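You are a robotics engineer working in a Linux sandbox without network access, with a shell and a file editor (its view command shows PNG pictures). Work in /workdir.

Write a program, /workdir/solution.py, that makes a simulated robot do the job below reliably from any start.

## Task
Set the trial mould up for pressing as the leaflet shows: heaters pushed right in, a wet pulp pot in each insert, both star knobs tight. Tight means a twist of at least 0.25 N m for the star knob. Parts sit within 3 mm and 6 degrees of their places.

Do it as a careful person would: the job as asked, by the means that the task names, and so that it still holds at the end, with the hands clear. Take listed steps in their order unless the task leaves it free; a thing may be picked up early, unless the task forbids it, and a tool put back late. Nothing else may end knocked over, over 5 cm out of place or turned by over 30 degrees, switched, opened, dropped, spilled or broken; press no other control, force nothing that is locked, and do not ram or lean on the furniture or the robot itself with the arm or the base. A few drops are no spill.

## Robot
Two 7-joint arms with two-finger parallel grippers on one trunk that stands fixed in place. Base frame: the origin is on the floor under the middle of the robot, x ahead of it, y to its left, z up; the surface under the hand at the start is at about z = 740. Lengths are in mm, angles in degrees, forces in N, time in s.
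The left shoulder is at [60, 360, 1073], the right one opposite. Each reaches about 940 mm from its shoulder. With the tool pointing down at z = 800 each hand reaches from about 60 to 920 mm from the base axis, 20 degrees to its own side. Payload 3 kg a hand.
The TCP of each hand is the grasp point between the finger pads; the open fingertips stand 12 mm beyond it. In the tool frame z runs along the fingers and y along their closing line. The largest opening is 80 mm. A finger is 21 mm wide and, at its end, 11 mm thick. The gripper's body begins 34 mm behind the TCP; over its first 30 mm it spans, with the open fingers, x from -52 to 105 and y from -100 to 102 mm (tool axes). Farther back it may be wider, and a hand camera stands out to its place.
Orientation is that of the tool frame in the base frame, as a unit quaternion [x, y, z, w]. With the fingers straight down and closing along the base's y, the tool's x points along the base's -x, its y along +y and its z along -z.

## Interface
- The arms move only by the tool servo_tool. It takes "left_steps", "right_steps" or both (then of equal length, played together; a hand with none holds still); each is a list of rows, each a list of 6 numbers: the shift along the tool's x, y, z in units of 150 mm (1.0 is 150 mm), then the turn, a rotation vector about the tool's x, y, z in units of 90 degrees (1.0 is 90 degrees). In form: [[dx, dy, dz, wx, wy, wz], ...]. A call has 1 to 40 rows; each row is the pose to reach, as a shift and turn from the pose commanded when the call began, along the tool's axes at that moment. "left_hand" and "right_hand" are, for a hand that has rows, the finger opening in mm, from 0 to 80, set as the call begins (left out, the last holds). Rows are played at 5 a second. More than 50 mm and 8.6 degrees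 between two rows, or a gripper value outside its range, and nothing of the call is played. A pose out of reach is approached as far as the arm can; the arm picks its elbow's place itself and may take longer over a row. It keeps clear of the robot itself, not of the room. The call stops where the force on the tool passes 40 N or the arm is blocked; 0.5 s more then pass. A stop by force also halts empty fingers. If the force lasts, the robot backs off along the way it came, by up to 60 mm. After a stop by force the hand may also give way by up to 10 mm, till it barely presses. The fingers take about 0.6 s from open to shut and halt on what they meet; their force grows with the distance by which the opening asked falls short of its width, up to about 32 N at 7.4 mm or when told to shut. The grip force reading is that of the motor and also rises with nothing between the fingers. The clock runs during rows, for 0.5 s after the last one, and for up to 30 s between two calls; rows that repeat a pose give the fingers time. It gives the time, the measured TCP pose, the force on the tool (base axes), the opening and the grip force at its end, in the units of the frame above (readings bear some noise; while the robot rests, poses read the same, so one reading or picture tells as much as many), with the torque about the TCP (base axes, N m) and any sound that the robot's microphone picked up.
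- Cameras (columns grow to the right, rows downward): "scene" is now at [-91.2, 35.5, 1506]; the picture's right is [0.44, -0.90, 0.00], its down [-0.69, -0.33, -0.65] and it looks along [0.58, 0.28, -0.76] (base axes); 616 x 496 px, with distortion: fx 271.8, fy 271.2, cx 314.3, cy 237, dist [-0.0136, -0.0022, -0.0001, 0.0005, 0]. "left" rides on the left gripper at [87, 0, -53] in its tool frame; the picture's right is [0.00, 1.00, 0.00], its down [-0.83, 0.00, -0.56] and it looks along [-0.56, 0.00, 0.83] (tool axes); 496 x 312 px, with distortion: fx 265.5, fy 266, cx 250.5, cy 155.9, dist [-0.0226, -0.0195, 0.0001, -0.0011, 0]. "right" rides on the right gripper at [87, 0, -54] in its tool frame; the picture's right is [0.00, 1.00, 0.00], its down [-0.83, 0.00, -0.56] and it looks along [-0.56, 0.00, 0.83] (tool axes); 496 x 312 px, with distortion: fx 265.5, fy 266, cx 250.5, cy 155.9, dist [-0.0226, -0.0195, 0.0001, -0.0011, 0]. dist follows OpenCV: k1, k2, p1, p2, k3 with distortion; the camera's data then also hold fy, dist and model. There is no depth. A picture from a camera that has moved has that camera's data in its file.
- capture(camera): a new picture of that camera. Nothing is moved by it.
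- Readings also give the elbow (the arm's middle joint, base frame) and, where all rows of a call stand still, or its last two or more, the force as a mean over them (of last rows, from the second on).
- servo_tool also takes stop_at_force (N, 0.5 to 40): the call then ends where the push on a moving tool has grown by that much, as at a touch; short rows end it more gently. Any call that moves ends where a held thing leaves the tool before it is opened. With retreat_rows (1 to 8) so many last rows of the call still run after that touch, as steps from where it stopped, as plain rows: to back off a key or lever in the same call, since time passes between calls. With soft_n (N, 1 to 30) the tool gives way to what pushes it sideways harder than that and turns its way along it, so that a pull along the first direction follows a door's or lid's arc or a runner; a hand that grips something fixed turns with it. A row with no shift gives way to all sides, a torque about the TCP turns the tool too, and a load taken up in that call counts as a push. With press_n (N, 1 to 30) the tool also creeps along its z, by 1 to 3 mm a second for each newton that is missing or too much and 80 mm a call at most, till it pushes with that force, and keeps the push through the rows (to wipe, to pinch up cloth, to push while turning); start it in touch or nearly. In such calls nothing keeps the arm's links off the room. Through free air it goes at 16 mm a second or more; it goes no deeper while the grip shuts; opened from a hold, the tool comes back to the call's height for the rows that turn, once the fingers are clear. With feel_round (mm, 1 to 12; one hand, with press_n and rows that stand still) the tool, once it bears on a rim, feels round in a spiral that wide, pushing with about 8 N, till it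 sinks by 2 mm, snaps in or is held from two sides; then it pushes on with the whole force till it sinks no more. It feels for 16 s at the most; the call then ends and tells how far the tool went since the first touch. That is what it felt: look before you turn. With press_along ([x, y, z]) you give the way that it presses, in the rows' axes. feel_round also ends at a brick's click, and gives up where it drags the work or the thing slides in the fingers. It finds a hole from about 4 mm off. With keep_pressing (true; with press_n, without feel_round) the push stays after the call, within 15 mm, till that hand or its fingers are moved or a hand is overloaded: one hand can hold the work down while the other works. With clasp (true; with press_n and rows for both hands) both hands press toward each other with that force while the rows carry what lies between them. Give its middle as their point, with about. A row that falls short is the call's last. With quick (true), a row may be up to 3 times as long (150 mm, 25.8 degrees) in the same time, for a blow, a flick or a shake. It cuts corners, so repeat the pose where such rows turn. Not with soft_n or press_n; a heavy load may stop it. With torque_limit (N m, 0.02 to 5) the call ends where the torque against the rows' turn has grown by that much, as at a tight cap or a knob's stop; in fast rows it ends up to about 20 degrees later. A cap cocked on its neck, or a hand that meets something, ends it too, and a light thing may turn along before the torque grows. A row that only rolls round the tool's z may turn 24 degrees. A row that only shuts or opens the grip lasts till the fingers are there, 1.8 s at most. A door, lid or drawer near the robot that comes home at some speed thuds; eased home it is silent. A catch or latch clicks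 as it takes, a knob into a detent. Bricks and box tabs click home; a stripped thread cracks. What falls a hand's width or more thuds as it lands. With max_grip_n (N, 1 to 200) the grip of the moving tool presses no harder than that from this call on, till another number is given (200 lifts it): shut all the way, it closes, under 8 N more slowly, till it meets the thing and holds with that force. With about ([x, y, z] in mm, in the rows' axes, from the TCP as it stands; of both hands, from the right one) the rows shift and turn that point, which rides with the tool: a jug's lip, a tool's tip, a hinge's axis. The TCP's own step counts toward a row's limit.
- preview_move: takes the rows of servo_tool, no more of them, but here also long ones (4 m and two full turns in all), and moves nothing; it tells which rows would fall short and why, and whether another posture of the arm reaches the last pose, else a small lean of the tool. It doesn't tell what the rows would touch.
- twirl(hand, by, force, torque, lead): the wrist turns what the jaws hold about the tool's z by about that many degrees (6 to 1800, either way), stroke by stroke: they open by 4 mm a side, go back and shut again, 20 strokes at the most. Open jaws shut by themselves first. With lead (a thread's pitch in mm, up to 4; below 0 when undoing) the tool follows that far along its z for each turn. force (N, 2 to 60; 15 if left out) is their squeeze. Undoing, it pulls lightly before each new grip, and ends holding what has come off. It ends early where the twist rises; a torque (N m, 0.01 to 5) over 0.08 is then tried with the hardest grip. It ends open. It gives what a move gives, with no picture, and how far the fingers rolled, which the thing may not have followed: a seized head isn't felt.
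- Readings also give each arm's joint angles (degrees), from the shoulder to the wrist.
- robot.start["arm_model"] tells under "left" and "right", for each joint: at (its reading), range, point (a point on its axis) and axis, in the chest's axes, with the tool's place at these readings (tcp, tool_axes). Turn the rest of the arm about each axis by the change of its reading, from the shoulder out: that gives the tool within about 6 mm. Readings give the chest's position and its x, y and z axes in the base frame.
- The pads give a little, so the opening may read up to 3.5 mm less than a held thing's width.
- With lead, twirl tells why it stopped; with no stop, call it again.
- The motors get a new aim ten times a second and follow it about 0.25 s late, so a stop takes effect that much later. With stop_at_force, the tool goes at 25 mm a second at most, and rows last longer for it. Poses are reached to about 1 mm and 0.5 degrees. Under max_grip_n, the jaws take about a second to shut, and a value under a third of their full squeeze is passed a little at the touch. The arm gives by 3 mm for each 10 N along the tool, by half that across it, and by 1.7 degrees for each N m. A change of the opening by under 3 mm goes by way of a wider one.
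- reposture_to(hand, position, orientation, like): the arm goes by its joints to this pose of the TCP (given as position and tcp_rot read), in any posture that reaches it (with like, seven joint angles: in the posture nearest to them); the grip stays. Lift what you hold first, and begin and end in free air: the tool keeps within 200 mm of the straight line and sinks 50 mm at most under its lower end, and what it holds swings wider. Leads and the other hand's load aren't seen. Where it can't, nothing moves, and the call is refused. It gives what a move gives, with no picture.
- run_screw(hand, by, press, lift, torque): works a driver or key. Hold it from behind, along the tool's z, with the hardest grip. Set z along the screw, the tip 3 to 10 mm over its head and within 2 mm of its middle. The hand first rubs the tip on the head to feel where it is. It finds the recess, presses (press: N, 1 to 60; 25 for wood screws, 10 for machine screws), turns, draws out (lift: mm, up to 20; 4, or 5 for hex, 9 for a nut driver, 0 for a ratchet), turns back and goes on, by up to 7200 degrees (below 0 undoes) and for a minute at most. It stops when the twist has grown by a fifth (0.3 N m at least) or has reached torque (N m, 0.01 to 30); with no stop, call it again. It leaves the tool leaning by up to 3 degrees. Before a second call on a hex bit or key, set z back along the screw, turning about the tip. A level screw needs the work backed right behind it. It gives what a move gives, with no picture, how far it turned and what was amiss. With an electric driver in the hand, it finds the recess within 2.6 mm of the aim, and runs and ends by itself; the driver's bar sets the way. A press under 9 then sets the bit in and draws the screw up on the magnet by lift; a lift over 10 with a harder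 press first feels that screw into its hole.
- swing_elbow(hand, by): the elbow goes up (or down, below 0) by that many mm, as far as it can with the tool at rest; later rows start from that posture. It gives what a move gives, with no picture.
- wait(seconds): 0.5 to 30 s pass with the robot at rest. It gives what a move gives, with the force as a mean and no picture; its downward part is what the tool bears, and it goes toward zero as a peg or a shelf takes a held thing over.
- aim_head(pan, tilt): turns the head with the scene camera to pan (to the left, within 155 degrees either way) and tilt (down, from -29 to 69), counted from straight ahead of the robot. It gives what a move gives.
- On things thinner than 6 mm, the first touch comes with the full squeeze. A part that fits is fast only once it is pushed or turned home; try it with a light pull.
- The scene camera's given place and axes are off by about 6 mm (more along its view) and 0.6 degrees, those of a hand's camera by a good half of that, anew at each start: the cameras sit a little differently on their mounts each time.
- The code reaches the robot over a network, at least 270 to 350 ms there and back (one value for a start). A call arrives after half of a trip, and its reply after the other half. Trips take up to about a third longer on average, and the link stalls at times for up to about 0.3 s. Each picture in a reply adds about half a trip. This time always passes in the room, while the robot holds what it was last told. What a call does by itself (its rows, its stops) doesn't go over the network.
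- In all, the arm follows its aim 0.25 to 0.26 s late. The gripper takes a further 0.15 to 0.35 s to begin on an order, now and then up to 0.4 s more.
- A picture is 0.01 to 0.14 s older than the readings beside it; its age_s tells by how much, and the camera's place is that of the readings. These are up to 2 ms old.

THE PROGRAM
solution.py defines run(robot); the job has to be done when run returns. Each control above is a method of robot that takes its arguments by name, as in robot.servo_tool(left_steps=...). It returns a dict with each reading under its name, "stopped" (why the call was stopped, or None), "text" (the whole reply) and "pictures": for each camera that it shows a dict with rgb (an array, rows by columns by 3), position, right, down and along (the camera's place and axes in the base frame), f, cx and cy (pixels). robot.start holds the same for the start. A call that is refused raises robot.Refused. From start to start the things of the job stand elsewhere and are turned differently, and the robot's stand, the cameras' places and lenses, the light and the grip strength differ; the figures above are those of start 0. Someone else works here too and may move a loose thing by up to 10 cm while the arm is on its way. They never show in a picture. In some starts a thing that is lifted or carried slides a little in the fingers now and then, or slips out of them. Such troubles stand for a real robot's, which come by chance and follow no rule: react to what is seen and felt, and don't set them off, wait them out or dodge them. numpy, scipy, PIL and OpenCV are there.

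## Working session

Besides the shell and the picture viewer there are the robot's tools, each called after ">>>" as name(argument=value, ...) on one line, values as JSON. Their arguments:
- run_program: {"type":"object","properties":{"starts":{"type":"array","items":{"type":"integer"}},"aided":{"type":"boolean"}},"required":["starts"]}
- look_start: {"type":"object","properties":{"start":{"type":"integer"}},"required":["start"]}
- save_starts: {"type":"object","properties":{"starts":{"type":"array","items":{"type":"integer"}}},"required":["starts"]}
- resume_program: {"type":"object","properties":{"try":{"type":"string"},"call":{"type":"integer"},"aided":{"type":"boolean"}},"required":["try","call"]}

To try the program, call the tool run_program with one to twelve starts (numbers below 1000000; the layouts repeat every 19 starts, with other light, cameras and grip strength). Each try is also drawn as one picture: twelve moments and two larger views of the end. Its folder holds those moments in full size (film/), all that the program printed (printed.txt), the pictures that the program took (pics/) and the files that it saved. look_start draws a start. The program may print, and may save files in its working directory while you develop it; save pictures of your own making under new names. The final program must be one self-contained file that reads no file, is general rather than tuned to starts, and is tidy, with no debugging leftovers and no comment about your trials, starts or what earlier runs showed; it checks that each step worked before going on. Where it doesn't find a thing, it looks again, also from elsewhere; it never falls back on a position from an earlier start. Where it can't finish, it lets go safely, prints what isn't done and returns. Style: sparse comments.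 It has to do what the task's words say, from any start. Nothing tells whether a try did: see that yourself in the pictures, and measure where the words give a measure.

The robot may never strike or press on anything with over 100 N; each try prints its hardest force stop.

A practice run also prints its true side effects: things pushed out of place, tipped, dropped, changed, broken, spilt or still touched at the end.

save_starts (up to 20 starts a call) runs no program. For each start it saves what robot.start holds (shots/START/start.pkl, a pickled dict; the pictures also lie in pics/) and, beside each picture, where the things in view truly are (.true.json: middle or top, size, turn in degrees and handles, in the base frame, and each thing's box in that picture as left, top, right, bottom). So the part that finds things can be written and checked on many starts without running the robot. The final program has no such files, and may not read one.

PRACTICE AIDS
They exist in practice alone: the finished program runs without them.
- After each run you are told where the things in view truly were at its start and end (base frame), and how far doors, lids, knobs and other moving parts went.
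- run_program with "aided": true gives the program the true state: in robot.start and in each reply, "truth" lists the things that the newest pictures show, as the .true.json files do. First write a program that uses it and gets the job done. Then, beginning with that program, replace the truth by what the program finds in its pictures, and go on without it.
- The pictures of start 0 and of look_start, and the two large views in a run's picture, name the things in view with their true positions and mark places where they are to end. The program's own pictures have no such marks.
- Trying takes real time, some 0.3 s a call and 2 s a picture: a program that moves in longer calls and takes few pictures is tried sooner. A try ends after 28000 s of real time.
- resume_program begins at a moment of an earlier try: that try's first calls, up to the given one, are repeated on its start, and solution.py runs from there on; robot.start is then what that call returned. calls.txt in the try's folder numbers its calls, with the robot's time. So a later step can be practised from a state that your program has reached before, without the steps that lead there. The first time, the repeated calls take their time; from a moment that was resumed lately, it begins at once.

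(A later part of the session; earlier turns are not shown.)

```bash
cd /workdir; cat src/e_bench.py src/f_arm.py
```

```text
# ---------------------------------------------------------------- the bench

CLUTTER_HEIGHT = 30.0


def hand_boxes(opening, load=None, shut=False):
    """The hand and its load, as boxes (low corner, high corner) in the tool's frame."""
    boxes = [((-33, -102, -300), (33, 102, -34)), ((-52, -80, -300), (62, 80, -38)),
             ((62, -62, -300), (85, 62, -38)), ((85, -42, -300), (108, 42, -38)), ((-62, -75, -300), (62, 75, -100))]
    for side, (outer, front) in product((-1, 1), ((14.5, 12), (21, -4), (27, -13))):
        low, high = sorted((side * opening / 2 * (not shut), side * (opening / 2 + outer)))
        boxes.append(((-10.5, low, -40), (10.5, high, front)))
    if load is not None:
        boxes.append((load.min(0), load.max(0)))
    return np.array(boxes, float)


def box_corners(boxes):
    return np.stack([boxes[:, ends, range(3)] for ends in product((0, 1), repeat=3)], 1)


def lowest(pose, boxes):
    return pose[2] + (box_corners(boxes) @ tool_axes(*pose[3:])[2]).min()


def clearance(cloud, pose, boxes):
    near = cloud[np.linalg.norm(cloud[:, :2] - pose[:2], axis=1) < 300]
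    local = ((near - pose[:3]) @ tool_axes(*pose[3:]))[:, None]
    gaps = np.maximum(np.maximum(boxes[:, 0] - local, local - boxes[:, 1]), 0)
    return float(np.sqrt((gaps ** 2).sum(-1).min(initial=1e4)))


def passing_height(cloud, pose, boxes):
    """The lowest TCP height at which the hand passes well over everything."""
    near = cloud[np.linalg.norm(cloud[:, :2] - pose[:2], axis=1) < 300]
    local = ((near - at_height(pose, 0)) @ turn(pose[3] * EZ))[:, None]
    solids = box_corners(boxes) @ tool_axes(0, *pose[4:]).T
    low, high = solids.min(1), solids.max(1)
    under = ((local[..., :2] > low[:, :2] - 16) & (local[..., :2] < high[:, :2] + 16)).all(-1)
    return max(TABLE + 70, ((local[..., 2] - low[:, 2] + 12) * under).max(initial=0))


class Bench:
    """What is known of the table: the base, loose parts, the leaflet, clutter and free room."""

    def __init__(self):
        self.grid = Grid(vec(640, 200, TABLE), (440, 760), 4)
        self.base, self.parts, self.leaflet = None, [], None
        self.free = np.zeros(self.grid.points.shape[:2], bool)
        self.clutter = self.wall = np.empty((0, 3))

    def loose(self, kind):
        return [part for part in self.parts if part.kind is kind]

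    def left_to_fit(self, kind):
        return kind.count - sum(fitted is kind for fitted, _ in self.base.fitted)

    def beside_base(self, view):
        mask = view.clear.copy()
        for solid in [self.base.block(), *self.base.solids(1)]:
            view.paint(mask, solid)
        return mask

    def detect(self, view, kind, floor=TABLE, lying=False):
        """Loose parts of a kind in one picture, on the table or on top of the base."""
        if not self.left_to_fit(kind):
            return []
        found = find_heaters(view, floor) if kind is HEATER else (find_lying if lying else find_round)(view, kind, floor)
        if floor == TABLE:
            mask = self.beside_base(view)
            found = [part for part in found if not self.in_bore(part) and self.before_leaflet(part.place)]
        else:
            mask = view.clear.copy()
            for part in self.base.parts() + [part for part in self.parts if part.floor == TABLE]:
                if part.kind is kind:
                    view.paint(mask, part.solid())
            found = [part for part in found if self.base.underlies(part.middle + 30 * part.axis * (kind is HEATER))]
        return [part for part in found if view.sees((part.middle + kind.height / 2 * EZ)[None], mask)[0]]

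    def in_bore(self, part):
        return part.kind is HEATER and self.base.underlies(part.place + 70 * part.axis)

    def before_leaflet(self, point):
        if self.leaflet is None:
            return True
        depth, side, _ = (point - self.leaflet[0]) @ turn(self.leaflet[1] * EZ)
        return depth < 0 or abs(side) > 210

    def locate_base(self, views):
        if self.base and self.base.refit(views, (5, 3, 1.5)):
            return True
        for place, yaw in find_base(views, () if self.base and self.left_to_fit(INSERT) < INSERT.count else POCKETS):
            base = Base(place, yaw)
            if self.base:
                base.fitted, base.seats = self.base.fitted, self.base.seats
            if base.refit(views, (5, 3, 1.5)):
                self.base = base
                return True
        return False

    def gather(self, views, kind, floor=TABLE, near=None):
        """A kind's parts in the pictures; fallen ones are sought where too few stand, or none at a given place."""
        apart = max(1.6 * kind.radius, 24)
        found = distinct([part for view in views for part in self.detect(view, kind, floor)], apart)
        enough = (len(found) >= self.left_to_fit(kind) if near is None
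                  else any(norm(part.middle - near) < apart for part in found))
        if kind.body and not enough:
            fallen = distinct([part for view in views for part in self.detect(view, kind, floor, lying=True)], apart)
            found += [part for part in fallen if all(norm(part.middle - other.middle) > apart for other in found)]
        return found[:self.left_to_fit(kind)]

    def rebuild(self, views):
        """Takes everything in afresh from pictures of the whole table."""
        points = self.grid.points
        seen = np.array([view.sees(points) for view in views])
        tones = np.array([view.sample(view.tone, view.project(points)) for view in views])
        self.free = (seen & coloured(tones, "table")).any(0)
        self.find_leaflet((seen & coloured(tones, "pale")).any(0) & ~self.free)
        self.parts = [part for kind in (HEATER, *ROUND) for part in self.gather(views, kind)]
        if self.left_to_fit(PLATE):
            plate = find_plate(views, [self.base.block(3)])
            self.parts += [plate] * bool(plate)
        busy = np.zeros_like(self.free)
        for view in views:
            mask = view.clear.copy()
            for solid in [self.base.block(5), *self.base.solids(5), *(p.solid(5) for p in self.parts + self.base.parts())]:
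                view.paint(mask, solid)
            busy |= view.sees(points, mask)
        labels, _ = ndimage.label(ndimage.binary_opening(self.free, iterations=2))
        largest = labels == np.bincount(labels[labels > 0]).argmax()
        table = np.zeros(largest.shape, np.uint8)
        cv2.fillConvexPoly(table, cv2.convexHull(cv2.findNonZero(largest.astype(np.uint8))), 1)
        self.free &= table > 0
        busy = ndimage.binary_opening(busy & ~self.free & ndimage.binary_erosion(table, iterations=3))
        self.clutter = points[busy] + CLUTTER_HEIGHT * EZ

    def find_leaflet(self, white):
        """The leaflet stands like a tent: a long white foot with free table before and beside it."""
        sheet = Grid(vec(35, 0, 0), (25, 200), 25).points.reshape(-1, 3)
        front = segment((-8, -210, 0), (-8, 210, 0), 16)[0]
        sides = np.array([(x, y, 0) for x in (10, 30) for y in (-220, 220)], float)
        best = 1.3
        for yaw in range(-44, 45, 2):
            back = turn(yaw * EZ).T
            score = sum(weight * self.grid.total(field.astype(np.float32), offsets @ back) / len(offsets)
                        for weight, field, offsets in ((1, white, sheet), (1, self.free, front), (0.3, self.free, sides)))
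            cell = np.unravel_index(score.argmax(), score.shape)
            if score[cell] > best:
                best, self.leaflet = score[cell], (self.grid.points[cell], yaw)
        DBG.log("leaflet", self.leaflet, best)  #DBG
        if self.leaflet:
            face = [(z / 2.75 - 3, y, z) for z in range(0, 271, 10) for y in range(-216, 217, 12)]
            rear = [(193 - x, y, z) for x, y, z in face[::2]]
            self.wall = self.leaflet[0] + np.array(face + rear) @ turn(self.leaflet[1] * EZ).T

    def update(self, view, sought):
        """Takes in the loose parts of one picture; returns those of the sought part's kind."""
        mask, shown = self.beside_base(view), {}
        for kind in (HEATER, *ROUND):
            shown[kind] = (self.gather([view], kind, sought.floor, sought.middle) if kind is sought.kind
                           else self.detect(view, kind))
        if sought.kind in ROUND and sought.tipped:
            still = follow_outline(view, sought)
            if still.score > 0.5:
                shown[sought.kind] = [still] + [part for part in shown[sought.kind] if norm(part.middle - still.middle) > 30]
        if sought.kind is PLATE:
            plate = refine_plate([view], sought)
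            plate = plate if plate.score > 0.6 else find_plate([view], [self.base.block(3)])
            shown[PLATE] = [plate] * bool(plate)
        for kind, found in shown.items():
            others = [p for p in self.loose(kind) if all(norm((p.middle - f.middle)[:2]) > 22 for f in found)]
            others.sort(key=lambda part: view.sees(part.top(), mask).mean())
            self.parts = [p for p in self.parts if p.kind is not kind] + (found + others)[:self.left_to_fit(kind)]
        return [part for part in shown[sought.kind] if part in self.parts]

    def cloud(self, without=None, clutter=True):
        """Points on top of everything that the hand could meet."""
        return np.vstack([self.base.top(), self.wall, self.clutter[:len(self.clutter) * clutter],
                          *(part.top() for part in self.parts if part is not without)])

    def route(self, start, end, boxes, step):
        """Poses from above `start` to above `end`, low but over everything."""
        cloud, options = self.cloud(), []
        for gap in (None, 40, 110, 170) if self.leaflet else (None,):
            stops = [start, end]
            if gap:
                back = heading(self.leaflet[1])
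                stops[1:1] = [shifted(pose, -back * max(0, (pose[:3] - self.leaflet[0]) @ back + gap)) for pose in stops]
            stops = np.array(stops)
            steps = np.diff(stops, axis=0)
            marks = np.r_[0, np.cumsum(np.maximum(np.linalg.norm(steps[:, :2], axis=1),
                                                  step / 7 * np.linalg.norm(steps[:, 3:], axis=1)) + 1e-3)]
            way = np.linspace(0, marks[-1], int(marks[-1] / step) + 2)
            poses = np.column_stack([np.interp(way, marks, column) for column in stops.T])
            need = np.array([passing_height(cloud, pose, boxes) for pose in poses])
            need[[0, -1]] = np.maximum(need[[0, -1]], stops[[0, -1], 2])
            z = (need - 0.9 * np.abs(way[:, None] - way)).max(1)
            poses[:, 2] = np.minimum(np.maximum.accumulate(z), np.maximum.accumulate(z[::-1])[::-1])
            options.append((poses[:, 2].max() + 0.1 * marks[-1], len(options), poses))
            if poses[:, 2].max() < max(start[2], end[2], 905) + 1:
                break
        return min(options)[2]

    def mark(self, part, margin, free):
        """Notes whether the table under and around a part is free."""
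        cells = np.rint((part.solid(margin) - self.grid.points[0, 0])[:, 1::-1] / self.grid.step).astype(np.int32)
        self.free = cv2.fillConvexPoly(self.free.astype(np.uint8), cv2.convexHull(cells), int(free)) > 0

    def take(self, part):
        self.parts.remove(part)
        if part.kind in ROUND or part.tipped:
            self.mark(part, 8, free=True)

    def is_free(self, points):
        cells = np.rint((points - self.grid.points[0, 0])[:, :2] / self.grid.step).astype(int)
        return self.free[tuple(np.clip(cells, 0, np.array(self.free.shape) - 1).T)].all()

    def free_spots(self, radius, near):
        """Places on open table away from the base and its heater lanes, the nearest first."""
        points = self.grid.points[::4, ::4]
        room = ndimage.distance_transform_edt(self.free)[::4, ::4] * self.grid.step
        x, y, _ = np.moveaxis(np.abs(self.base.local(points) + 55 * EX), -1, 0)
        spots = points[(room > radius + 26) & ((x > 150 + radius) | (y > 170 + radius))]
        for part in self.parts:
            gaps = np.linalg.norm(spots[:, None, :2] - part.top()[:, :2], axis=2).min(1, initial=np.inf)
            spots = spots[gaps > radius + 36]
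        return spots[np.argsort(np.linalg.norm(spots - near, axis=1))]


# ---------------------------------------------------------------- arms

class Setback(Exception):
    """A step went wrong in a way that a fresh look and another try may mend."""


@dataclass(eq=False)
class Grasp:
    """A way to hold a part: the tool's pose, and the lean and roll at which the part then is as in its seat."""
    part: Part
    pose: np.ndarray
    level: float
    bank: float = 0.0
    slack = 3.0

    @property
    def by_edge(self):
        return abs(self.bank) > 45

    @property
    def width(self):
        return 11.0 if self.by_edge else 2 * self.part.kind.radius

    @property
    def opening(self):
        return 28.0 if self.by_edge else self.part.kind.opening

    @property
    def offset(self):
        """The part's place in the tool's frame; the fingers centre it."""
        x, y, z = (self.part.place - self.pose[:3]) @ tool_axes(*self.pose[3:])
        return vec(x, 5 * np.sign(self.bank), 29.5) if self.by_edge else vec(x, y * (self.bank != 0), z)

    @property
    def solid(self):
        return (self.carried(self.pose).solid() - self.pose[:3]) @ tool_axes(*self.pose[3:])

    @property
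    def approach(self):
        return shifted(self.pose, -(70 if self.part.kind is PLATE else 48) * tool_axes(*self.pose[3:])[:, 2])

    @property
    def brink(self):
        """From here on the hand feels its way."""
        return 0.8 * self.approach + 0.2 * self.pose

    @property
    def upright_lean(self):
        """The lean at which the part can be left upright on the table (or on its side, if upside down), or None."""
        wanted = self.level - np.copysign(90, self.level) * self.part.upside_down
        lean = float(np.clip(wanted, -56, 28))
        return lean if abs(lean - wanted) < (3 if self.part.kind is SENSOR else 13) else None

    def likeness(self, pose):
        """1 for a tool pose that differs only in its yaw, 2 for the same one."""
        change = self.pose - pose
        return (norm(change[:3]) < 12 and norm(change[4:]) < 6) * (1 + (abs(wrap(change[3], 180)) < 25))

    def placing(self, place, *angles):
        """The tool's pose that puts the part's place there."""
        return np.r_[place - tool_axes(*angles) @ self.offset, angles]

    def carried(self, pose):
        """The part with the tool at a pose."""
        twist = self.part.yaw - self.pose[3] if self.part.kind not in ROUND else 0.0
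        tilt = vec(self.level - pose[4], pose[5] - self.bank) * np.cos(np.radians(twist))
        return Part(self.part.kind, pose[:3] + tool_axes(*pose[3:]) @ self.offset, pose[3] + twist, *tilt)

    def roll_over(self, pose):
        """From a pose with the tilted plate's punches on the table: the pose in which the hand is past it
        after drawing it upright, and the plate on its punches."""
        tilted = self.carried(pose)
        plate = replace(tilted, roll=0.0)
        plate.place = tilted.place + (tilted.axes - plate.axes) @ vec(0, -PUNCH_TIP, -PUNCH_DEPTH)
        return shifted(pose, 56 * plate.axes[:, 1] - 3 * EZ), plate


class SkewGrasp(Grasp):
    """A hold on a fallen part at any angle to its axis, good only for taking it into the open."""
    upright_lean = None

    @property
    def width(self):
        return min(2 * self.part.kind.radius, self.part.kind.height)

    @property
    def opening(self):
        kind = self.part.kind
        return 2 * np.hypot(kind.radius, kind.body[0]) + 14

    @property
    def slack(self):
        return self.opening - self.width

    @property
    def offset(self):
        return (self.part.place - self.pose[:3]) @ tool_axes(*self.pose[3:])

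    def carried(self, pose):
        return replace(self.part, place=pose[:3] + tool_axes(*pose[3:]) @ self.offset,
                       yaw=self.part.yaw + pose[3] - self.pose[3])


class Arm:
    """One arm, with the pose last commanded; its yaw isn't wrapped."""

    def __init__(self, robot, name):
        self.robot, self.name = robot, name
        self.side = 1 if name == "left" else -1
        self.shoulder = vec(60, 360 * self.side, 1073)
        self.reply = robot.start
        self.mount, self.tint = NOMINAL_MOUNT, np.zeros(3)
        self.load = None
        self.adopt_reading()

    def reading(self, key):
        return self.reply[f"{self.name}_{key}"]

    @property
    def measured(self):
        return vec(*self.reading("position")), Rotation.from_quat(self.reading("tcp_rot")).as_matrix()

    @property
    def position(self):
        return self.pose[:3]

    @property
    def axes(self):
        return tool_axes(*self.pose[3:])

    @property
    def width(self):
        return self.reading("gripper_width")

    @property
    def cramped(self):
        """Whether the elbow is swung out and all but fully bent."""
        joints = self.reading("joint angles")
        return abs(joints[2]) > 35 and joints[3] > 160

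    def adopt_reading(self):
        position, axes = self.measured
        self.pose = np.r_[position, tool_angles(axes)]
        wrist = bearing(position - self.shoulder) + self.side * self.reading("joint angles")[6]
        self.pose[3] = wrist + wrap(self.pose[3] - wrist)
        self.anchored = False

    def spare_reach(self, point, *angles):
        fingers = tool_axes(*angles)[:, 2] if angles else -EZ
        flange = point - 210 * fingers - self.shoulder
        outward = flange - (flange @ fingers) * fingers
        return 700 - norm(flange - 88 * outward / norm(outward))

    def middle_yaw(self, point):
        """The yaw in the middle of the wrist's roll."""
        return bearing(point[:3] - self.shoulder) - 45 * self.side

    def unwound(self, pose):
        middle = self.middle_yaw(pose)
        return np.r_[pose[:3], middle + wrap(pose[3] - middle), pose[4:]]

    def strain(self, pose):
        """A cost that grows toward the limits of the arm's reach and its wrist's roll, and near the trunk."""
        spare, roll = self.spare_reach(pose[:3], *pose[3:]), abs(pose[3] - self.middle_yaw(pose)) + norm(pose[4:]) / 2
        if not 0 < spare < 545 or roll > 154:
            return np.inf
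        flange_x = pose[0] - 210 * tool_axes(*pose[3:])[0, 2]
        return (max(0, 40 - spare, spare - 490) + max(0, roll - 120) + max(0, 240 - flange_x)) / 4

    def rows(self, poses):
        back = self.axes.T
        return [[*(back @ (pose[:3] - self.position) / 150), *(rotvec(back @ tool_axes(*pose[3:])) / 90)] for pose in poses]

    def took(self, reply, pose):
        """Notes a move's reply; returns why the move didn't end at its pose, or None."""
        self.reply, self.pose = reply, np.array(pose)
        DBG.move(self)  #DBG
        position, axes = self.measured
        short = norm(position - self.position) > 9 or norm(rotvec(axes @ self.axes.T)) > 5
        self.anchored &= norm(position - self.position) < 4.5
        if reply["stopped"] or short or "out of reach" in reply["text"]:
            self.adopt_reading()
        self.check_load()
        return reply["stopped"] or ("it fell short" if short else None)

    def play(self, poses, opening=None, **options):
        """Plays poses as rows and returns why they were stopped, or None."""
        if opening is not None and abs(opening - self.width) > 2:
            options[f"{self.name}_hand"] = float(opening)
        while len(poses):
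            # A row's turn counts from the call's first pose, so a call stays under half a turn.
            count = next((i for i, pose in enumerate(poses) if i == 40 or norm((pose - self.pose)[3:]) > 165), len(poses))
            batch, poses = poses[:count], poses[count:]
            reply = self.robot.servo_tool(**{f"{self.name}_steps": self.rows(batch)}, **options)
            stopped = self.took(reply, batch[-1])
            options.pop(f"{self.name}_hand", None)
            if "press_n" in options or "soft_n" in options:
                self.adopt_reading()
            if stopped:
                return stopped
        return None

    def check_load(self):
        if self.load and (self.width < self.load.width - 9 or "left the tool" in self.reply["text"]):
            kind, self.load = self.load.part.kind, None
            raise Setback(f"the {kind.name} slipped from the fingers")

    def move(self, poses, opening=None):
        stopped = self.play(poses, opening)
        if stopped:
            raise Setback(f"the {self.name} arm stopped: {stopped}")

    def line(self, goal, step=45.0, eased=True, start=None):
        """Poses along a straight line to a pose or a point."""
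        start = self.pose if start is None else start
        way = np.r_[goal, start[len(goal):]] - start
        count = max(1, int(np.ceil(max(norm(way[:3]) / step, norm(way[3:]) / 7.2) * (1.5 if eased else 1))))
        share = np.arange(1, count + 1)[:, None] / count
        return list(start + way * (share * share * (3 - 2 * share) if eased else share))

    def glide(self, goal, step=20.0):
        self.move(self.line(goal, step))

    def rise(self, z):
        if z > self.pose[2]:
            self.glide(at_height(self.pose, z), 30)

    def touch(self, goal, force, slow=0.0):
        """Goes toward a point, the last `slow` mm of the way slowly; True if the hand met something."""
        start, way = self.pose, goal[:3] - self.position
        brake = shifted(start, way * max(0, 1 - slow / norm(way)))
        rows = self.line(brake, 4.5, False) * (slow < norm(way)) + self.line(goal[:3], 1.6, False, brake) * (slow > 0)
        stopped = self.play(rows, stop_at_force=force)
        if stopped and "as was asked" in stopped:
            self.pose = shifted(start, way * ((self.position - start[:3]) @ way) / (way @ way))
        return bool(stopped)

    def set_fingers(self, opening, **options):
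        self.play([self.pose] * 3, opening, **options)

    def grip(self, grasp):
        """Shuts the fingers on a part; False, with them open again, if it isn't between them."""
        self.play([self.pose] * 4, 0, max_grip_n=8 if grasp.part.kind is POT else 200)
        if -7 < self.width - grasp.width < grasp.slack:
            self.load = replace(grasp, pose=np.r_[self.best_position(), self.pose[3:]])
            return True
        self.set_fingers(grasp.opening)
        return False

    def release(self):
        grasp, self.load = self.load, None
        self.set_fingers(min(grasp.opening, max(66, self.width + 12)))

    def twirl(self, by, force, torque=0.4):
        """Screws down what is in the fingers; returns the twist (N m) that ended it, or zero."""
        reply = self.robot.twirl(hand=self.name, by=by, force=force, torque=torque, lead=1.25)
        self.took(reply, self.pose)
        self.adopt_reading()
        stopped = reply["stopped"] or ""
        told = re.search(r"at about ([\d.]+) N m", stopped)
        return float(told[1]) if told else torque * ("rose to the torque" in stopped)

    def anchor(self):
        """Makes the commanded pose exactly known again; high up, also brings a drifted elbow back."""
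        joints, outward = vec(*self.reading("joint angles")), bearing(self.position - self.shoulder)
        if self.pose[2] > 885 and abs(joints[2]) > 20:
            upright = vec(-self.side * outward, joints[1] * np.cos(np.radians(joints[2])), 0, joints[3], 0, joints[5],
                          self.side * (self.pose[3] - outward))
            joints += (upright - joints) * min(1, 40 / abs(joints[2]))
        elif self.anchored:
            return
        try:
            reply = self.robot.reposture_to(hand=self.name, position=self.position.tolist(), like=joints.tolist(),
                                            orientation=Rotation.from_matrix(self.axes).as_quat().tolist())
        except self.robot.Refused:
            return
        self.anchored = True
        self.took(reply, self.pose)

    def best_position(self):
        """Both the reading and the aim tell where the tool is."""
        error = self.measured[0] - self.position
        return self.position + error * (0.7 if self.anchored and norm(error) < 4 else 1.0)

    def look(self):
        picture = self.robot.capture(camera=self.name)
        DBG.picture(self, picture)  #DBG
        axes = turn((0.7 if self.anchored else 1.0) * rotvec(self.measured[1] @ self.axes.T)) @ self.axes
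        view = View(picture["pictures"][self.name], self.best_position(), axes, self.width, self.mount)
        view.set_tint(self.tint)
        return view
```

```bash
cd /workdir; sed -n 1,290p src/g_job.py
```

```text
# ---------------------------------------------------------------- handling

# The right camera's x, y, z, the lean and the opening; the left one goes 600 mm beside it.
SURVEY = ((350, -250, 1070, -34, 80), (470, -250, 1070, -24, 20), (580, -250, 1100, -14, 80),
          (580, 50, 1100, -14, 20), (470, 50, 1070, -24, 80), (350, 50, 1070, -34, 20))
SURVEY_SHIFTS = vec(0, 0, 0), vec(-20, 90, 0), vec(-10, -90, 0)
PARKED = {"left": vec(392, 650, 980, 0, 0, 0), "right": vec(400, -500, 980, 0, 0, 0)}
PAD = np.array([((-9, 0, PAD_BACK), (9, 0, PAD_TIP))])
DETOUR = 60.0


def edge_grasps(plate):
    """Ways to pinch the upper edge of a tipped plate over its middle punch, which turns it parallel to the pads."""
    for sign, skew in product((1, -1), (0, 25)):
        axes = plate.axes @ tool_axes(90 - 90 * sign, 0, sign * (skew - 90))
        pose = np.r_[plate.place + plate.axes @ vec(0, 24, -5) - (5 - skew / 7) * axes[:, 2], tool_angles(axes)]
        yield skew, Grasp(plate, pose, 0, -90 * sign)


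def skew_grasps(part):
    target = part.place + part.kind.body[0] * part.axis
    for yaw, lean in product(range(0, 360, 20), (0, -25, 24)):
        grasp = SkewGrasp(part, np.r_[target, yaw, lean, 0], 90)
        grasp.pose[2] += max(0, part.floor + 1.5 - lowest(grasp.pose, hand_boxes(grasp.opening)))
        if lowest(grasp.pose, PAD) < target[2] - 2:
            yield 2 * DETOUR + abs(lean) / 10, grasp


def grasps(part):
    """Ways to take a part, each with a cost of its own."""
    kind, floor = part.kind, part.floor
    if kind is PLATE and part.tipped:
        yield from edge_grasps(part)
        return
    if kind is PLATE:
        ways = product((0, 180), (0,), (0, -18, 18), (0, -15, 15, -30, 30))
    elif kind is HEATER:
        ways = product((0, 180), (0, 12, 24, -15, -30), (0, -12, 12, -22, 22), (0,))
    elif part.upside_down:
        ways = product(range(0, 360, 20), (130, -156), (0,), (10,))
    elif part.tipped:
        yield from skew_grasps(part)
        ways = [(90 - 90 * sign, lean + sign * part.pitch, 0, kind.height - 6) for sign in (1, -1) for lean in (-50, -25, 0, 24)]
    else:
        ways = product(range(0, 360, 10), (0, 12, 24, -15, -30, -45), (0,), (kind.grip, kind.grip + 7))
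    for twist, level, roll, along in ways:
        axes, target = part.axes @ tool_axes(twist, level, roll), part.place + along * part.axis
        if kind is PLATE:
            target += (kind.grip + abs(roll) / 4) * part.axes[:, 2]
        pose = np.r_[target - kind.grip * axes[:, 2] * (kind is HEATER), tool_angles(axes)]
        pose[2] += max(0, floor + 1.5 - lowest(pose, hand_boxes(kind.opening)))
        if lowest(pose, PAD) > target[2] - 2:
            continue
        grasp = Grasp(part, pose, level, roll * (kind is PLATE))
        if kind is PLATE:
            yield abs(along), grasp
        elif kind is HEATER:
            yield abs(level) + 1.5 * abs(roll), grasp
        elif part.tipped:
            yield DETOUR * (grasp.upright_lean is None) + abs(level) / 10, grasp
        else:
            yield abs(level) + 10 * (along - kind.grip), grasp


class Handler:
    """Looks over the bench, and takes parts up and puts them down."""

    def __init__(self, robot):
        self.robot, self.bench = robot, Bench()
        self.arms = Arm(robot, "left"), Arm(robot, "right")
        self.calibrated, self.surveys, self.views, self.failed_grasps = False, 0, [], []

    @property
    def base(self):
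        return self.bench.base

    def travel(self, arm, pose, opening=None):
        """Up, across over everything, and down to a pose."""
        arm.anchor()
        pose = arm.unwound(pose)
        boxes = hand_boxes(max(arm.width, opening or 0), arm.load and arm.load.solid, shut=True)
        route = self.bench.route(arm.pose, pose, boxes, 18 if arm.load else 26)
        arm.move(arm.line(route[0], 25) + list(route[1:]) + arm.line(pose, 28, start=route[-1]), opening)
        if arm.cramped:
            arm.rise(890)
            for _ in range(2):
                arm.anchor()
            arm.glide(pose)

    def park(self, arm):
        if norm(arm.pose - PARKED[arm.name]) > 20:
            self.travel(arm, PARKED[arm.name])
        arm.anchored = False  # Every stop of the other arm resets this one's commanded pose too.

    def engage(self, arm):
        for other in self.arms:
            if other is not arm:
                self.park(other)
        return arm

    def handier_arm(self, point):
        return self.engage(min(self.arms, key=lambda arm: abs(arm.spare_reach(point) - 300)))

    def survey(self):
        """Takes in the whole table, each time from other places."""
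        for arm in self.arms:
            if self.base:
                self.park(arm)
            arm.anchor()
        views, shift = {arm: [] for arm in self.arms}, SURVEY_SHIFTS[self.surveys % len(SURVEY_SHIFTS)]
        self.surveys += 1
        for x, y, z, lean, opening in SURVEY:
            right = np.r_[vec(x, y, z) + shift - tool_axes(0, lean) @ NOMINAL_MOUNT[0], 0, lean, 0]
            goals = shifted(right, 600 * EY), right
            paths = [arm.line(goal) for arm, goal in zip(self.arms, goals)]
            count = max(4, *map(len, paths)) + 2
            rows = {f"{arm.name}_steps": arm.rows((path + path[-1:] * count)[:count]) for arm, path in zip(self.arms, paths)}
            reply = self.robot.servo_tool(left_hand=opening, right_hand=opening, **rows)
            for arm, goal in zip(self.arms, goals):
                arm.took(reply, goal)
                views[arm].append(arm.look())
        if not self.calibrated:
            self.calibrate(views)
        self.views = sum(views.values(), [])
        if not self.bench.locate_base(self.views):
            raise Setback("the mould's base isn't seen")
        self.bench.rebuild(self.views)
        DBG.bench(self.bench)  #DBG

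    def calibrate(self, views):
        mounts = {arm: calibrate(views[arm]) for arm in self.arms}
        if not all(mounts.values()):
            raise Setback("the fingers aren't seen clearly")
        for arm, mount in mounts.items():
            for view in views[arm]:
                view.place(mount)
            arm.mount, arm.tint = mount, table_tint(views[arm])
            for view in views[arm]:
                view.set_tint(arm.tint)
        self.calibrated = True

    def work_yaw(self, arm, kind):
        return self.base.yaw - 90 * arm.side * (kind is not HEATER)

    def seating(self, arm, grasp):
        """The tool's pose with the part in its next seat, or None if this hold allows none."""
        kind = grasp.part.kind
        place, yaw = self.base.point(*self.base.next_seat(kind)), self.work_yaw(arm, kind)
        if grasp.level == grasp.bank == 0 and not (kind is HEATER and abs(wrap(grasp.part.yaw - grasp.pose[3])) > 90):
            pose = arm.unwound(grasp.placing(place, yaw, 0, 0))
            return pose if arm.strain(pose) < 8 else None
        if kind is not SENSOR or not -70 < grasp.level < 45:
            return None
        cloud, boxes = self.bench.cloud(grasp.part), hand_boxes(kind.opening)
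        poses = [arm.unwound(grasp.placing(place, yaw + twist, grasp.level, 0)) for twist in range(0, 360, 15)]
        rooms = [(min(clearance(cloud, shifted(pose, 10 * EZ), boxes), 14) - arm.strain(pose), pose)
                 for pose in poses if arm.strain(pose) < 4]
        room, pose = max(rooms, key=lambda option: option[0], default=(0, None))
        return pose if room > 9 else None

    def best_grasp(self, parts, settled=False):
        """Cost, arm and grasp of the best way to take one of the parts; a settled hand would rather stay."""
        best = np.inf, None, None
        for part in parts:
            cloud = self.bench.cloud(part, clutter=part.kind in ROUND)
            for cost, grasp in sorted(grasps(part), key=lambda option: option[0]):
                if cost > best[0]:
                    break
                room, above = (clearance(cloud, pose, hand_boxes(grasp.opening)) for pose in (grasp.pose, grasp.brink))
                cost += 30 * max(0, 7 - room) + 3 * max(0, 14 - room) + 22 * sum(map(grasp.likeness, self.failed_grasps))
                for arm in self.arms if above > 6 else ():
                    held = replace(grasp, pose=arm.unwound(grasp.pose))
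                    change = held.approach - arm.pose
                    total = (cost + max(arm.strain(held.pose), arm.strain(held.approach)) + norm(change[:3]) / 150
                             + abs(held.pose[3] - self.work_yaw(arm, part.kind)) / 30 + settled * min(norm(change), 25))
                    if total < best[0]:
                        total += DETOUR * (self.seating(arm, held) is None)
                    if total < best[0]:
                        best = total, arm, held
        return best

    def sight(self, arm, part):
        """The part as a look from close by shows it, or one from higher up."""
        close = arm.pose
        for lift in (0, 110):
            arm.rise(close[2] + lift)
            view = arm.look()
            shown = self.bench.update(view, part)
            if shown:
                break
        else:
            raise Setback(f"the {part.kind.name} isn't where it was")
        seen = min(shown, key=lambda other: norm(other.middle - part.middle))
        if part.kind in ROUND and not seen.tipped:
            from_the_side = part.kind.body and arm.pose[4] > 18
            seen.place = (follow_outline(view, seen) if from_the_side else refine_round([view], seen)).place
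        if lift and norm(seen.middle - part.middle) < 8:
            arm.glide(close)
        DBG.log("sight", part.kind.name, seen.place, seen.place - part.place, round(seen.score, 2), np.array([seen.yaw, seen.pitch, seen.roll]))  #DBG
        seen.pitch, seen.roll = (angle * (abs(angle) > 1.5) for angle in (seen.pitch, seen.roll))
        return seen

    def pick(self, parts):
        """Takes up one of the parts; returns the arm that holds it."""
        settled = False
        for _ in range(12):
            cost, arm, grasp = self.best_grasp(parts, settled)
            if not grasp:
                raise Setback(f"the {parts[0].kind.name} is out of reach")
            DBG.log("grasp", arm.name, grasp.part.kind.name, grasp.pose, grasp.level, round(cost))  #DBG
            change = grasp.approach - arm.pose
            if not settled or norm(change[:3]) > 12 or norm(change[3:]) > 8:
                self.travel(self.engage(arm), grasp.approach, grasp.opening)
                parts, settled = [self.sight(arm, grasp.part)], True
                continue
            arm.move(arm.line(grasp.brink, 10), grasp.opening)
            arm.touch(grasp.pose, 6)
            if norm(arm.position - grasp.pose[:3]) < 6.5 and arm.grip(grasp):
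                self.bench.take(grasp.part)
                arm.look()  #DBG
                return arm
            DBG.setback("grasp failed")  #DBG
            self.failed_grasps.append(grasp.pose)
            arm.glide(grasp.approach)
            settled = False
        raise Setback(f"the {parts[0].kind.name} can't be taken up")

    def resting_place(self, arm):
        """A pose for putting the held part on free table, from where it is best taken up again; and the part there."""
        grasp, options = arm.load, []
        tilt = grasp.pose[4] if grasp.upright_lean is None else grasp.upright_lean, np.clip(grasp.bank, -43, 43)
        cloud, boxes = self.bench.cloud(), hand_boxes(grasp.opening, grasp.solid)
        near = at_height(0.7 * self.base.centre + 0.3 * arm.position, TABLE)
        for spot, twist in product(self.bench.free_spots(grasp.part.kind.radius, near)[::5], (0, 45, -45, 90, -90, 135, -135, 180)):
            part = grasp.carried(np.r_[spot, arm.pose[3] + twist, tilt]).resting()
            pose = arm.unwound(grasp.placing(part.place, arm.pose[3] + twist, *tilt))
            if arm.strain(pose) > 3 or not self.bench.is_free(part.top()):
                continue
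            over, part = grasp.roll_over(pose) if grasp.by_edge else (pose, part)
            if all(arm.strain(p) < 3 and clearance(cloud, p, boxes) > 12 for p in (pose, over)):
                pitch = np.clip(part.pitch, -90, 90) * part.tipped
                part = replace(part, pitch=pitch, roll=0.0).resting()
                options.append((self.best_grasp([part])[0], len(options), pose, part))
                if options[-1][0] < 25 + DETOUR * part.tipped or len(options) == 60:
                    break
        if not options:
            raise Setback("there is no free room on the table")
        return min(options)[2:]

    def set_down(self, arm):
        for _ in range(3):
            pose, part = self.resting_place(arm)
            DBG.log("set down", part.kind.name, pose, part.place, part.yaw, part.pitch)  #DBG
            self.travel(arm, shifted(pose, 45 * EZ))
            arm.touch(shifted(pose, -6 * EZ), 3, slow=12)
            if arm.pose[2] < pose[2] + 12:
                break
            self.bench.mark(part, 30, free=False)
        if arm.load.by_edge:
            # Pressed onto the table so that it doesn't slide, the plate rolls upright in a light pinch.
            past, arm.load = arm.load.roll_over(arm.pose)[0], None
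            arm.glide(shifted(arm.pose, -6 * EZ))
            arm.look()  #DBG
            arm.play(arm.line(at_height((arm.pose + past) / 2, arm.pose[2]), 3, False), 0, max_grip_n=2)
            arm.look()  #DBG
            for _ in range(2):
                arm.play(arm.line(past, 3, False), 18)
            arm.look()  #DBG
        else:
            arm.release()
        self.bench.parts.append(part)
        arm.glide(arm.position - 36 * arm.axes[:, 2] + 12 * EZ)
        return part

    def fetch(self, parts):
        """Takes up a part in a hold that allows seating it, by way of the table if need be."""
        for _ in range(4):
            arm = self.pick(parts)
            if self.seating(arm, arm.load) is not None:
                return arm
            parts = [self.set_down(arm)]
        raise Setback(f"the {parts[0].kind.name} can't be brought to its seat")


# ---------------------------------------------------------------- the job

LANE_START = -142.0
LEAD_IN = {SENSOR: 20, INSERT: 21, POT: 35, SLEEVE: 64, PLATE: 36, KNOB: 18}
TOLERANCE = 3.0
TIGHT = 0.3
```

```bash
cd /workdir; sed -n 290,560p src/g_job.py; cat dev/dbg.py; cat dev/ex30.py
```

```text
TIGHT = 0.3
VIEWPOINTS = (0, 0), (25, 25), (-15, -30)
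# Yaw and lean with which a heater's tip tries its bore; it may sit askew in the fingers.
POKES = sorted(((1.1 * i, 0.5 + 1.2 * (k + i % 2 / 2)) for i in range(-2, 3) for k in range(-4, 5)),
               key=lambda poke: np.hypot(1.5 * poke[0], poke[1] - 0.7))[:20]


class Job(Handler):
    def view_base(self, arm, kind, y, shift=(0, 0)):
        x, y, z = (-75, y / 2, 895) if kind is HEATER else (0, y + 35 * arm.side, 915)
        yaw = self.work_yaw(arm, kind)
        self.travel(arm, np.r_[self.base.point(x, y, z) + turn(yaw * EZ) @ vec(*shift, 0), yaw, 0, 0], 80)
        return arm.look()

    def inspect(self, arm, kind, seat):
        """Looks at the base afresh, if need be from several places, and tells how far a part is from its seat."""
        found, off = False, np.inf
        self.base.fitted.append((kind, seat))
        try:
            for shift in VIEWPOINTS:
                view = self.view_base(arm, kind, seat[1], shift)
                found |= self.bench.locate_base([view])
                off = min(off, misplacement(view, self.base.parts()[-1]))
                if found and off < TOLERANCE:
                    break
        finally:
            self.base.fitted.pop()
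        if not found:
            raise Setback("the mould's base isn't seen")
        return off

    def present(self, kind, parts=None):
        """Fetches a part and looks at the base from over its seat; returns the arm and its pose with the part home."""
        parts = parts or self.bench.loose(kind)
        if not parts:
            raise Setback(f"no {kind.name} is seen")
        arm = self.fetch(parts)
        self.travel(arm, np.r_[at_height(self.seating(arm, arm.load), 900), self.work_yaw(arm, kind), 0, 0])
        arm.anchor()
        if kind is not PLATE:
            view = arm.look()
            view.paint(view.clear, arm.load.carried(arm.pose).solid(3))
            self.base.refit([view])
        home = self.seating(arm, arm.load)
        if home is None:
            raise Setback(f"the {kind.name} can't be brought to its seat")
        if kind is not HEATER:
            if arm.load.level:
                self.travel(arm, shifted(home, 70 * EZ))
            arm.glide(shifted(home, LEAD_IN[kind] * EZ))
        return arm, home

    def clear_lane(self, y):
        """Moves parts out of the way to a bore, all but one heater, which it returns."""
        boxes = hand_boxes(HEATER.opening, corners((-82, -9, -6), (13, 9, 13)))
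        lane = [np.r_[self.base.point(x, y, 767), self.base.yaw, 0, 0] for x in np.linspace(LANE_START, -110, 4)]
        for _ in range(6):
            blocking = [part for part in self.bench.parts if min(clearance(part.top(), pose, boxes) for pose in lane) < 10]
            others = [part for part in blocking if part.kind is not HEATER]
            if not others and len(blocking) < 2:
                return blocking
            self.set_down(self.pick((others or blocking)[:1]))
        raise Setback("the way to the heater bores isn't clear")

    def sweep_lane(self, y):
        """Eases a holder that juts into the way to a bore aside, with the shut fingertips."""
        x, across, _ = (self.base.local(self.bench.clutter) - y * EY).T
        jutting = across[(x > LANE_START - 14) & (x < -88) & (abs(across) < 25)]
        DBG.log("jutting", len(jutting))  #DBG
        if len(jutting) < 6:
            return False
        side = np.sign(jutting.mean())
        edge = max((side * jutting).min(), -6)
        arm = self.handier_arm(self.base.point(LANE_START, y, TABLE))
        for x in np.linspace(-100, LANE_START, 3):
            start, end = (self.base.point(x, y + side * offset, TABLE + 15) for offset in (edge - 24, 18))
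            self.travel(arm, np.r_[start + 30 * EZ, self.base.yaw, 0, 0], 0)
            if not arm.touch(start, 4):
                arm.touch(end, 12)
                arm.glide(start)
        self.survey()
        return True

    def fit_heater(self, seat):
        x, y, z = seat
        in_lane = self.clear_lane(y)
        if self.sweep_lane(y):
            in_lane = self.clear_lane(y)
        arm, home = self.present(HEATER, in_lane)

        def at(head, yaw=0.0, lean=0.0):
            return arm.load.placing(self.base.point(head, y, z), home[3] + yaw, lean, 0)

        def depth():
            return self.base.local(arm.load.carried(arm.pose).place)[0]

        self.travel(arm, shifted(at(LANE_START), 35 * EZ))
        if arm.touch(at(LANE_START), 5):
            raise Setback("the heater met something before the base")
        for poke in POKES:
            arm.glide(at(LANE_START + 3, *poke), 5)
            if not arm.touch(at(-120, *poke), 5, slow=16) or depth() > -126:
                break
            arm.glide(arm.position - 6 * heading(self.base.yaw), 6)
        else:
            raise Setback("the heater doesn't find its bore")
        DBG.log("poke", POKES.index(poke), poke)  #DBG
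        arm.touch(at(-76, *poke), 14)
        if depth() < -100:
            arm.touch(at(LANE_START, *poke), 20)
            raise Setback("the heater sticks in its bore")
        behind = self.behind_heater(seat, x - depth())
        arm.release()
        arm.glide(behind, 15)
        arm.set_fingers(0)
        self.push_heater(arm, seat)
        return arm

    def behind_heater(self, seat, out):
        return np.r_[self.base.point(*seat + vec(-32 - out, 0, 9)), self.base.yaw, 0, 0]

    def push_heater(self, arm, seat, out=None):
        """Pushes a heater home with the shut fingertips, going behind it first if told how far it is out."""
        if out is not None:
            self.travel(arm, shifted(self.behind_heater(seat, out), 35 * EZ), 0)
            if arm.touch(self.behind_heater(seat, out), 5):
                raise Setback("the fingers met something behind the heater")
        arm.touch(self.behind_heater(seat, -17), 18, slow=14)
        arm.glide(arm.position - 14 * heading(self.base.yaw), 10)
        arm.rise(815)

    def fit_upright(self, kind):
        arm, home = self.present(kind)
        if kind is POT:
            if not arm.touch(shifted(home, -2 * EZ), 3, slow=18) or arm.pose[2] > home[2] + 14:
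                raise Setback("the pot doesn't go into its insert")
        else:
            force = 12 if kind is PLATE else 8
            arm.touch(shifted(home, -7 * EZ), force, slow=11)
            for search in ({}, {"feel_round": 5}, {"feel_round": 8}):
                if arm.pose[2] > home[2] + 3.5:
                    arm.play([arm.pose] * 4, press_n=10, press_along=(-EZ @ arm.axes).tolist(), **search)
                    arm.touch(at_height(arm.pose, min(home[2], arm.pose[2]) - 7), force, slow=11)
            if arm.pose[2] > home[2] + 4.5:
                raise Setback(f"the {kind.name} doesn't go home")
        arm.release()
        arm.rise(890)
        return arm

    def fit_knob(self):
        arm, home = self.present(KNOB)
        if not arm.touch(home, 4, slow=16):
            raise Setback("the star knob doesn't meet its post")
        arm.load = None
        self.tighten(arm)
        return arm

    def tighten(self, arm, seat=None):
        """Screws down the knob that is in the fingers, or the one that is on a given post."""
        if seat is not None:
            home = np.r_[self.base.point(*seat) + KNOB.grip * EZ, self.work_yaw(arm, KNOB), 0, 0]
            self.travel(arm, shifted(home, 40 * EZ), KNOB.opening)
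            arm.touch(shifted(home, 3 * EZ), 4)
        pose, twist = arm.pose.copy(), 0.0
        for call in range(7):
            twist = arm.twirl(900, force=15 if seat is None and call < 3 else 30)
            if twist >= TIGHT or arm.width < KNOB.radius:
                break
            pose[2:4] = np.clip(arm.pose[2], SEATS[KNOB][0][2] + KNOB.grip + 1, pose[2]), arm.pose[3]
            arm.glide(pose)
        arm.rise(900)
        if twist < TIGHT:
            raise Setback("the star knob doesn't get tight")

    def mend(self, kind, seat):
        """Finishes a part that is already on its way into its seat; returns the arm used, or None."""
        arm = self.handier_arm(self.base.point(*seat))
        off = self.inspect(arm, kind, seat)
        if kind is KNOB and off < 10:
            self.tighten(arm, seat)
        elif kind is HEATER and off < np.inf:
            self.push_heater(arm, seat, off)
        elif off > TOLERANCE:
            self.clear_base()
            return None
        return arm

    def clear_base(self):
        """Seeks missing parts on top of the base, and takes them back to the table."""
        for kind in (HEATER, *ROUND):
            if len(self.bench.loose(kind)) < self.bench.left_to_fit(kind):
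                for part in self.bench.gather(self.views, kind, BASE_TOP)[:1]:
                    DBG.log("stray", kind.name, part.place, part.yaw, part.pitch, part.score)  #DBG
                    self.bench.parts.append(part)
                    self.set_down(self.pick([part]))

    def free_hands(self):
        for arm in self.arms:
            if self.base and arm.pose[2] < 890:
                arm.rise(arm.pose[2] + 50)
            if arm.load:
                self.set_down(arm)

    def advance(self, kind, again):
        """Fits the next part of a kind and sees that it sits right."""
        if again or not self.base:
            self.free_hands()
            self.survey()
        if kind is HEATER and not again:
            self.base.put_off_lanes_near([heater.place for heater in self.bench.loose(HEATER)])
        seat = self.base.next_seat(kind)
        DBG.log("STEP", len(self.base.fitted), kind.name, seat)  #DBG
        arm = self.mend(kind, seat) if again else None
        if not arm:
            arm = self.fit_heater(seat) if kind is HEATER else self.fit_knob() if kind is KNOB else self.fit_upright(kind)
        if self.inspect(arm, kind, seat) > TOLERANCE:
            raise Setback(f"the {kind.name} isn't seen in its seat")
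        self.base.fitted.append((kind, seat))

    def review(self, again):
        """Sees that the heaters and the sensor are still home."""
        if again:
            self.free_hands()
        arm = self.handier_arm(self.base.point(0, 0, BASE_TOP))
        view = self.view_base(arm, HEATER, (0, -60, 60)[again % 3])
        self.base.refit([view])
        for (kind, seat), part in zip(self.base.fitted, self.base.parts()):
            off = misplacement(view, part) if kind in (HEATER, SENSOR) else 0
            if off > TOLERANCE * (1 if kind is HEATER else 2):
                if kind is HEATER and off < np.inf:
                    self.push_heater(arm, seat, off)
                raise Setback(f"a {kind.name} isn't seen in its seat any more")

    def leave(self, again):
        if again < 3:
            self.free_hands()
        for arm in self.arms if self.base else ():
            self.park(arm)

    def persist(self, step, *arguments):
        """Tries a step several times; returns what still went wrong, or None."""
        for again in range(6):
            try:
                return step(*arguments, again)
            except (Setback, self.robot.Refused) as setback:
                trouble = setback
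                DBG.setback(setback)  #DBG
        return trouble


def run(robot):
    job = Job(robot)
    steps = [kind for kind in SEATS for _ in range(kind.count)]
    for done, kind in enumerate(steps):
        trouble = job.persist(job.advance, kind)
        if trouble:
            print(f"Stopped, as {trouble}. Not fitted: {', '.join(kind.name for kind in steps[done:])}.")
            break
    else:
        trouble = job.persist(job.review)
        print(f"Not sure of the result: {trouble}." if trouble else "The mould is set up for pressing.")
    trouble = job.persist(job.leave)
    if trouble:
        print(f"The hands aren't parked: {trouble}.")
import pickle, time
class _Dbg:
    def __init__(s): s.n=0; s.truth=None; s.quiet=False; s.budget=24
    def log(s,*a):
        with open('log.txt','a') as f: print(*a,file=f)
    def move(s,a):
        r=a.reply; p,R=a.measured; s.clock=r['clock']
        extra=[l[:110] for l in r['text'].split('\n') if l and not l.startswith(('left_','right_','chest','head','clock','left joints','right joints','stops so far'))]
        import sys
        f=sys._getframe(2); names=[]
        while f and len(names)<4 and f.f_code.co_name!='run': names.append(f.f_code.co_name); f=f.f_back
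        s.log(f"  M {r['clock']:.1f} {a.name[0]} {'<'.join(names)} aim",np.round(a.position,1),f"{a.pose[3]:.0f} {a.pose[4]:.0f} {a.pose[5]:.0f} d",np.round(p-a.position,1),'r',np.round(rotvec(R@a.axes.T),1),'F',a.reading('contact_force'),'T',a.reading('wrist_torque'),'w',a.width,a.reading('gripper_force'),'J',np.round(a.reading('joint angles')).astype(int).tolist(),extra or '')
    def picture(s,a,r):
        s.n+=1; s.truth=r.get('truth')
        pic=dict(r['pictures'][a.name]); pic['rgb']=cv2.imencode('.png',pic['rgb'][:,:,::-1])[1].tobytes()
        pickle.dump(dict(pic=pic,truth=s.truth,hand=a.name,aim=(a.position,a.axes,a.pose[3],a.pose[4]),anchored=a.anchored,measured=a.measured,width=a.width,mount=a.mount,tint=a.tint,load=a.load and a.load.part.kind.name,clock=a.reply['clock']),open(f'v{s.n:03d}.pkl','wb'))
        s.log(f"  P v{s.n:03d}",*[f"{t['name'][-6:]} {t['centre']} y{t['yaw']:.0f} t{t['tilt']}" for t in (s.truth or []) if norm((vec(*t['centre'])-a.position)[:2])<45])
    def bench(s,b):
        s.log('BENCH',b.base.centre,round(b.base.yaw,1),[(p.kind.name[-6:],p.place.round().tolist(),round(p.yaw),round(p.pitch),round(p.roll)) for p in b.parts])
    def setback(s,e):
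        s.log('SETBACK',e); print(f"{s.clock:.0f} SB",str(e)[:70]); s.budget-=1
        if s.budget<0: raise RuntimeError('dev budget')
DBG=_Dbg()
np.set_printoptions(precision=2,suppress=True,linewidth=200)

import os, sys
_rng=np.random.default_rng(int(abs(hash(os.getcwd()))%1000) if False else None)
_DROPS=set(_rng.choice([3,4,5,6,7,8,9,10,11,13,14],4,replace=False).tolist())
_travel=Handler.travel
def _t(self,arm,pose,opening=None):
    n=len(self.base.fitted) if self.base else -1
    if arm.load and n in _DROPS and sys._getframe(1).f_code.co_name=='present':
        _DROPS.discard(n)
        arm.anchor(); pose=arm.unwound(pose)
        boxes = hand_boxes(arm.width, arm.load.solid, shut=True)
        route = self.bench.route(arm.pose, pose, boxes, 18)
        over=[i for i,p in enumerate(route) if abs(self.base.local(p[:3])[0])<58 and abs(self.base.local(p[:3])[1])<136]
        k=over[int(_rng.integers(0,min(len(over),5)))]
        arm.move(arm.line(route[0], 25) + list(route[1:k+1]))
        kind,arm.load=arm.load.part.kind,None
        print('DROP',kind.name,self.base.local(arm.position).round())
        arm.play([route[min(k+i,len(route)-1)] for i in (0,1,2)],80)
        raise Setback('dropped on purpose')
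    return _travel(self,arm,pose,opening)
Handler.travel=_t
```

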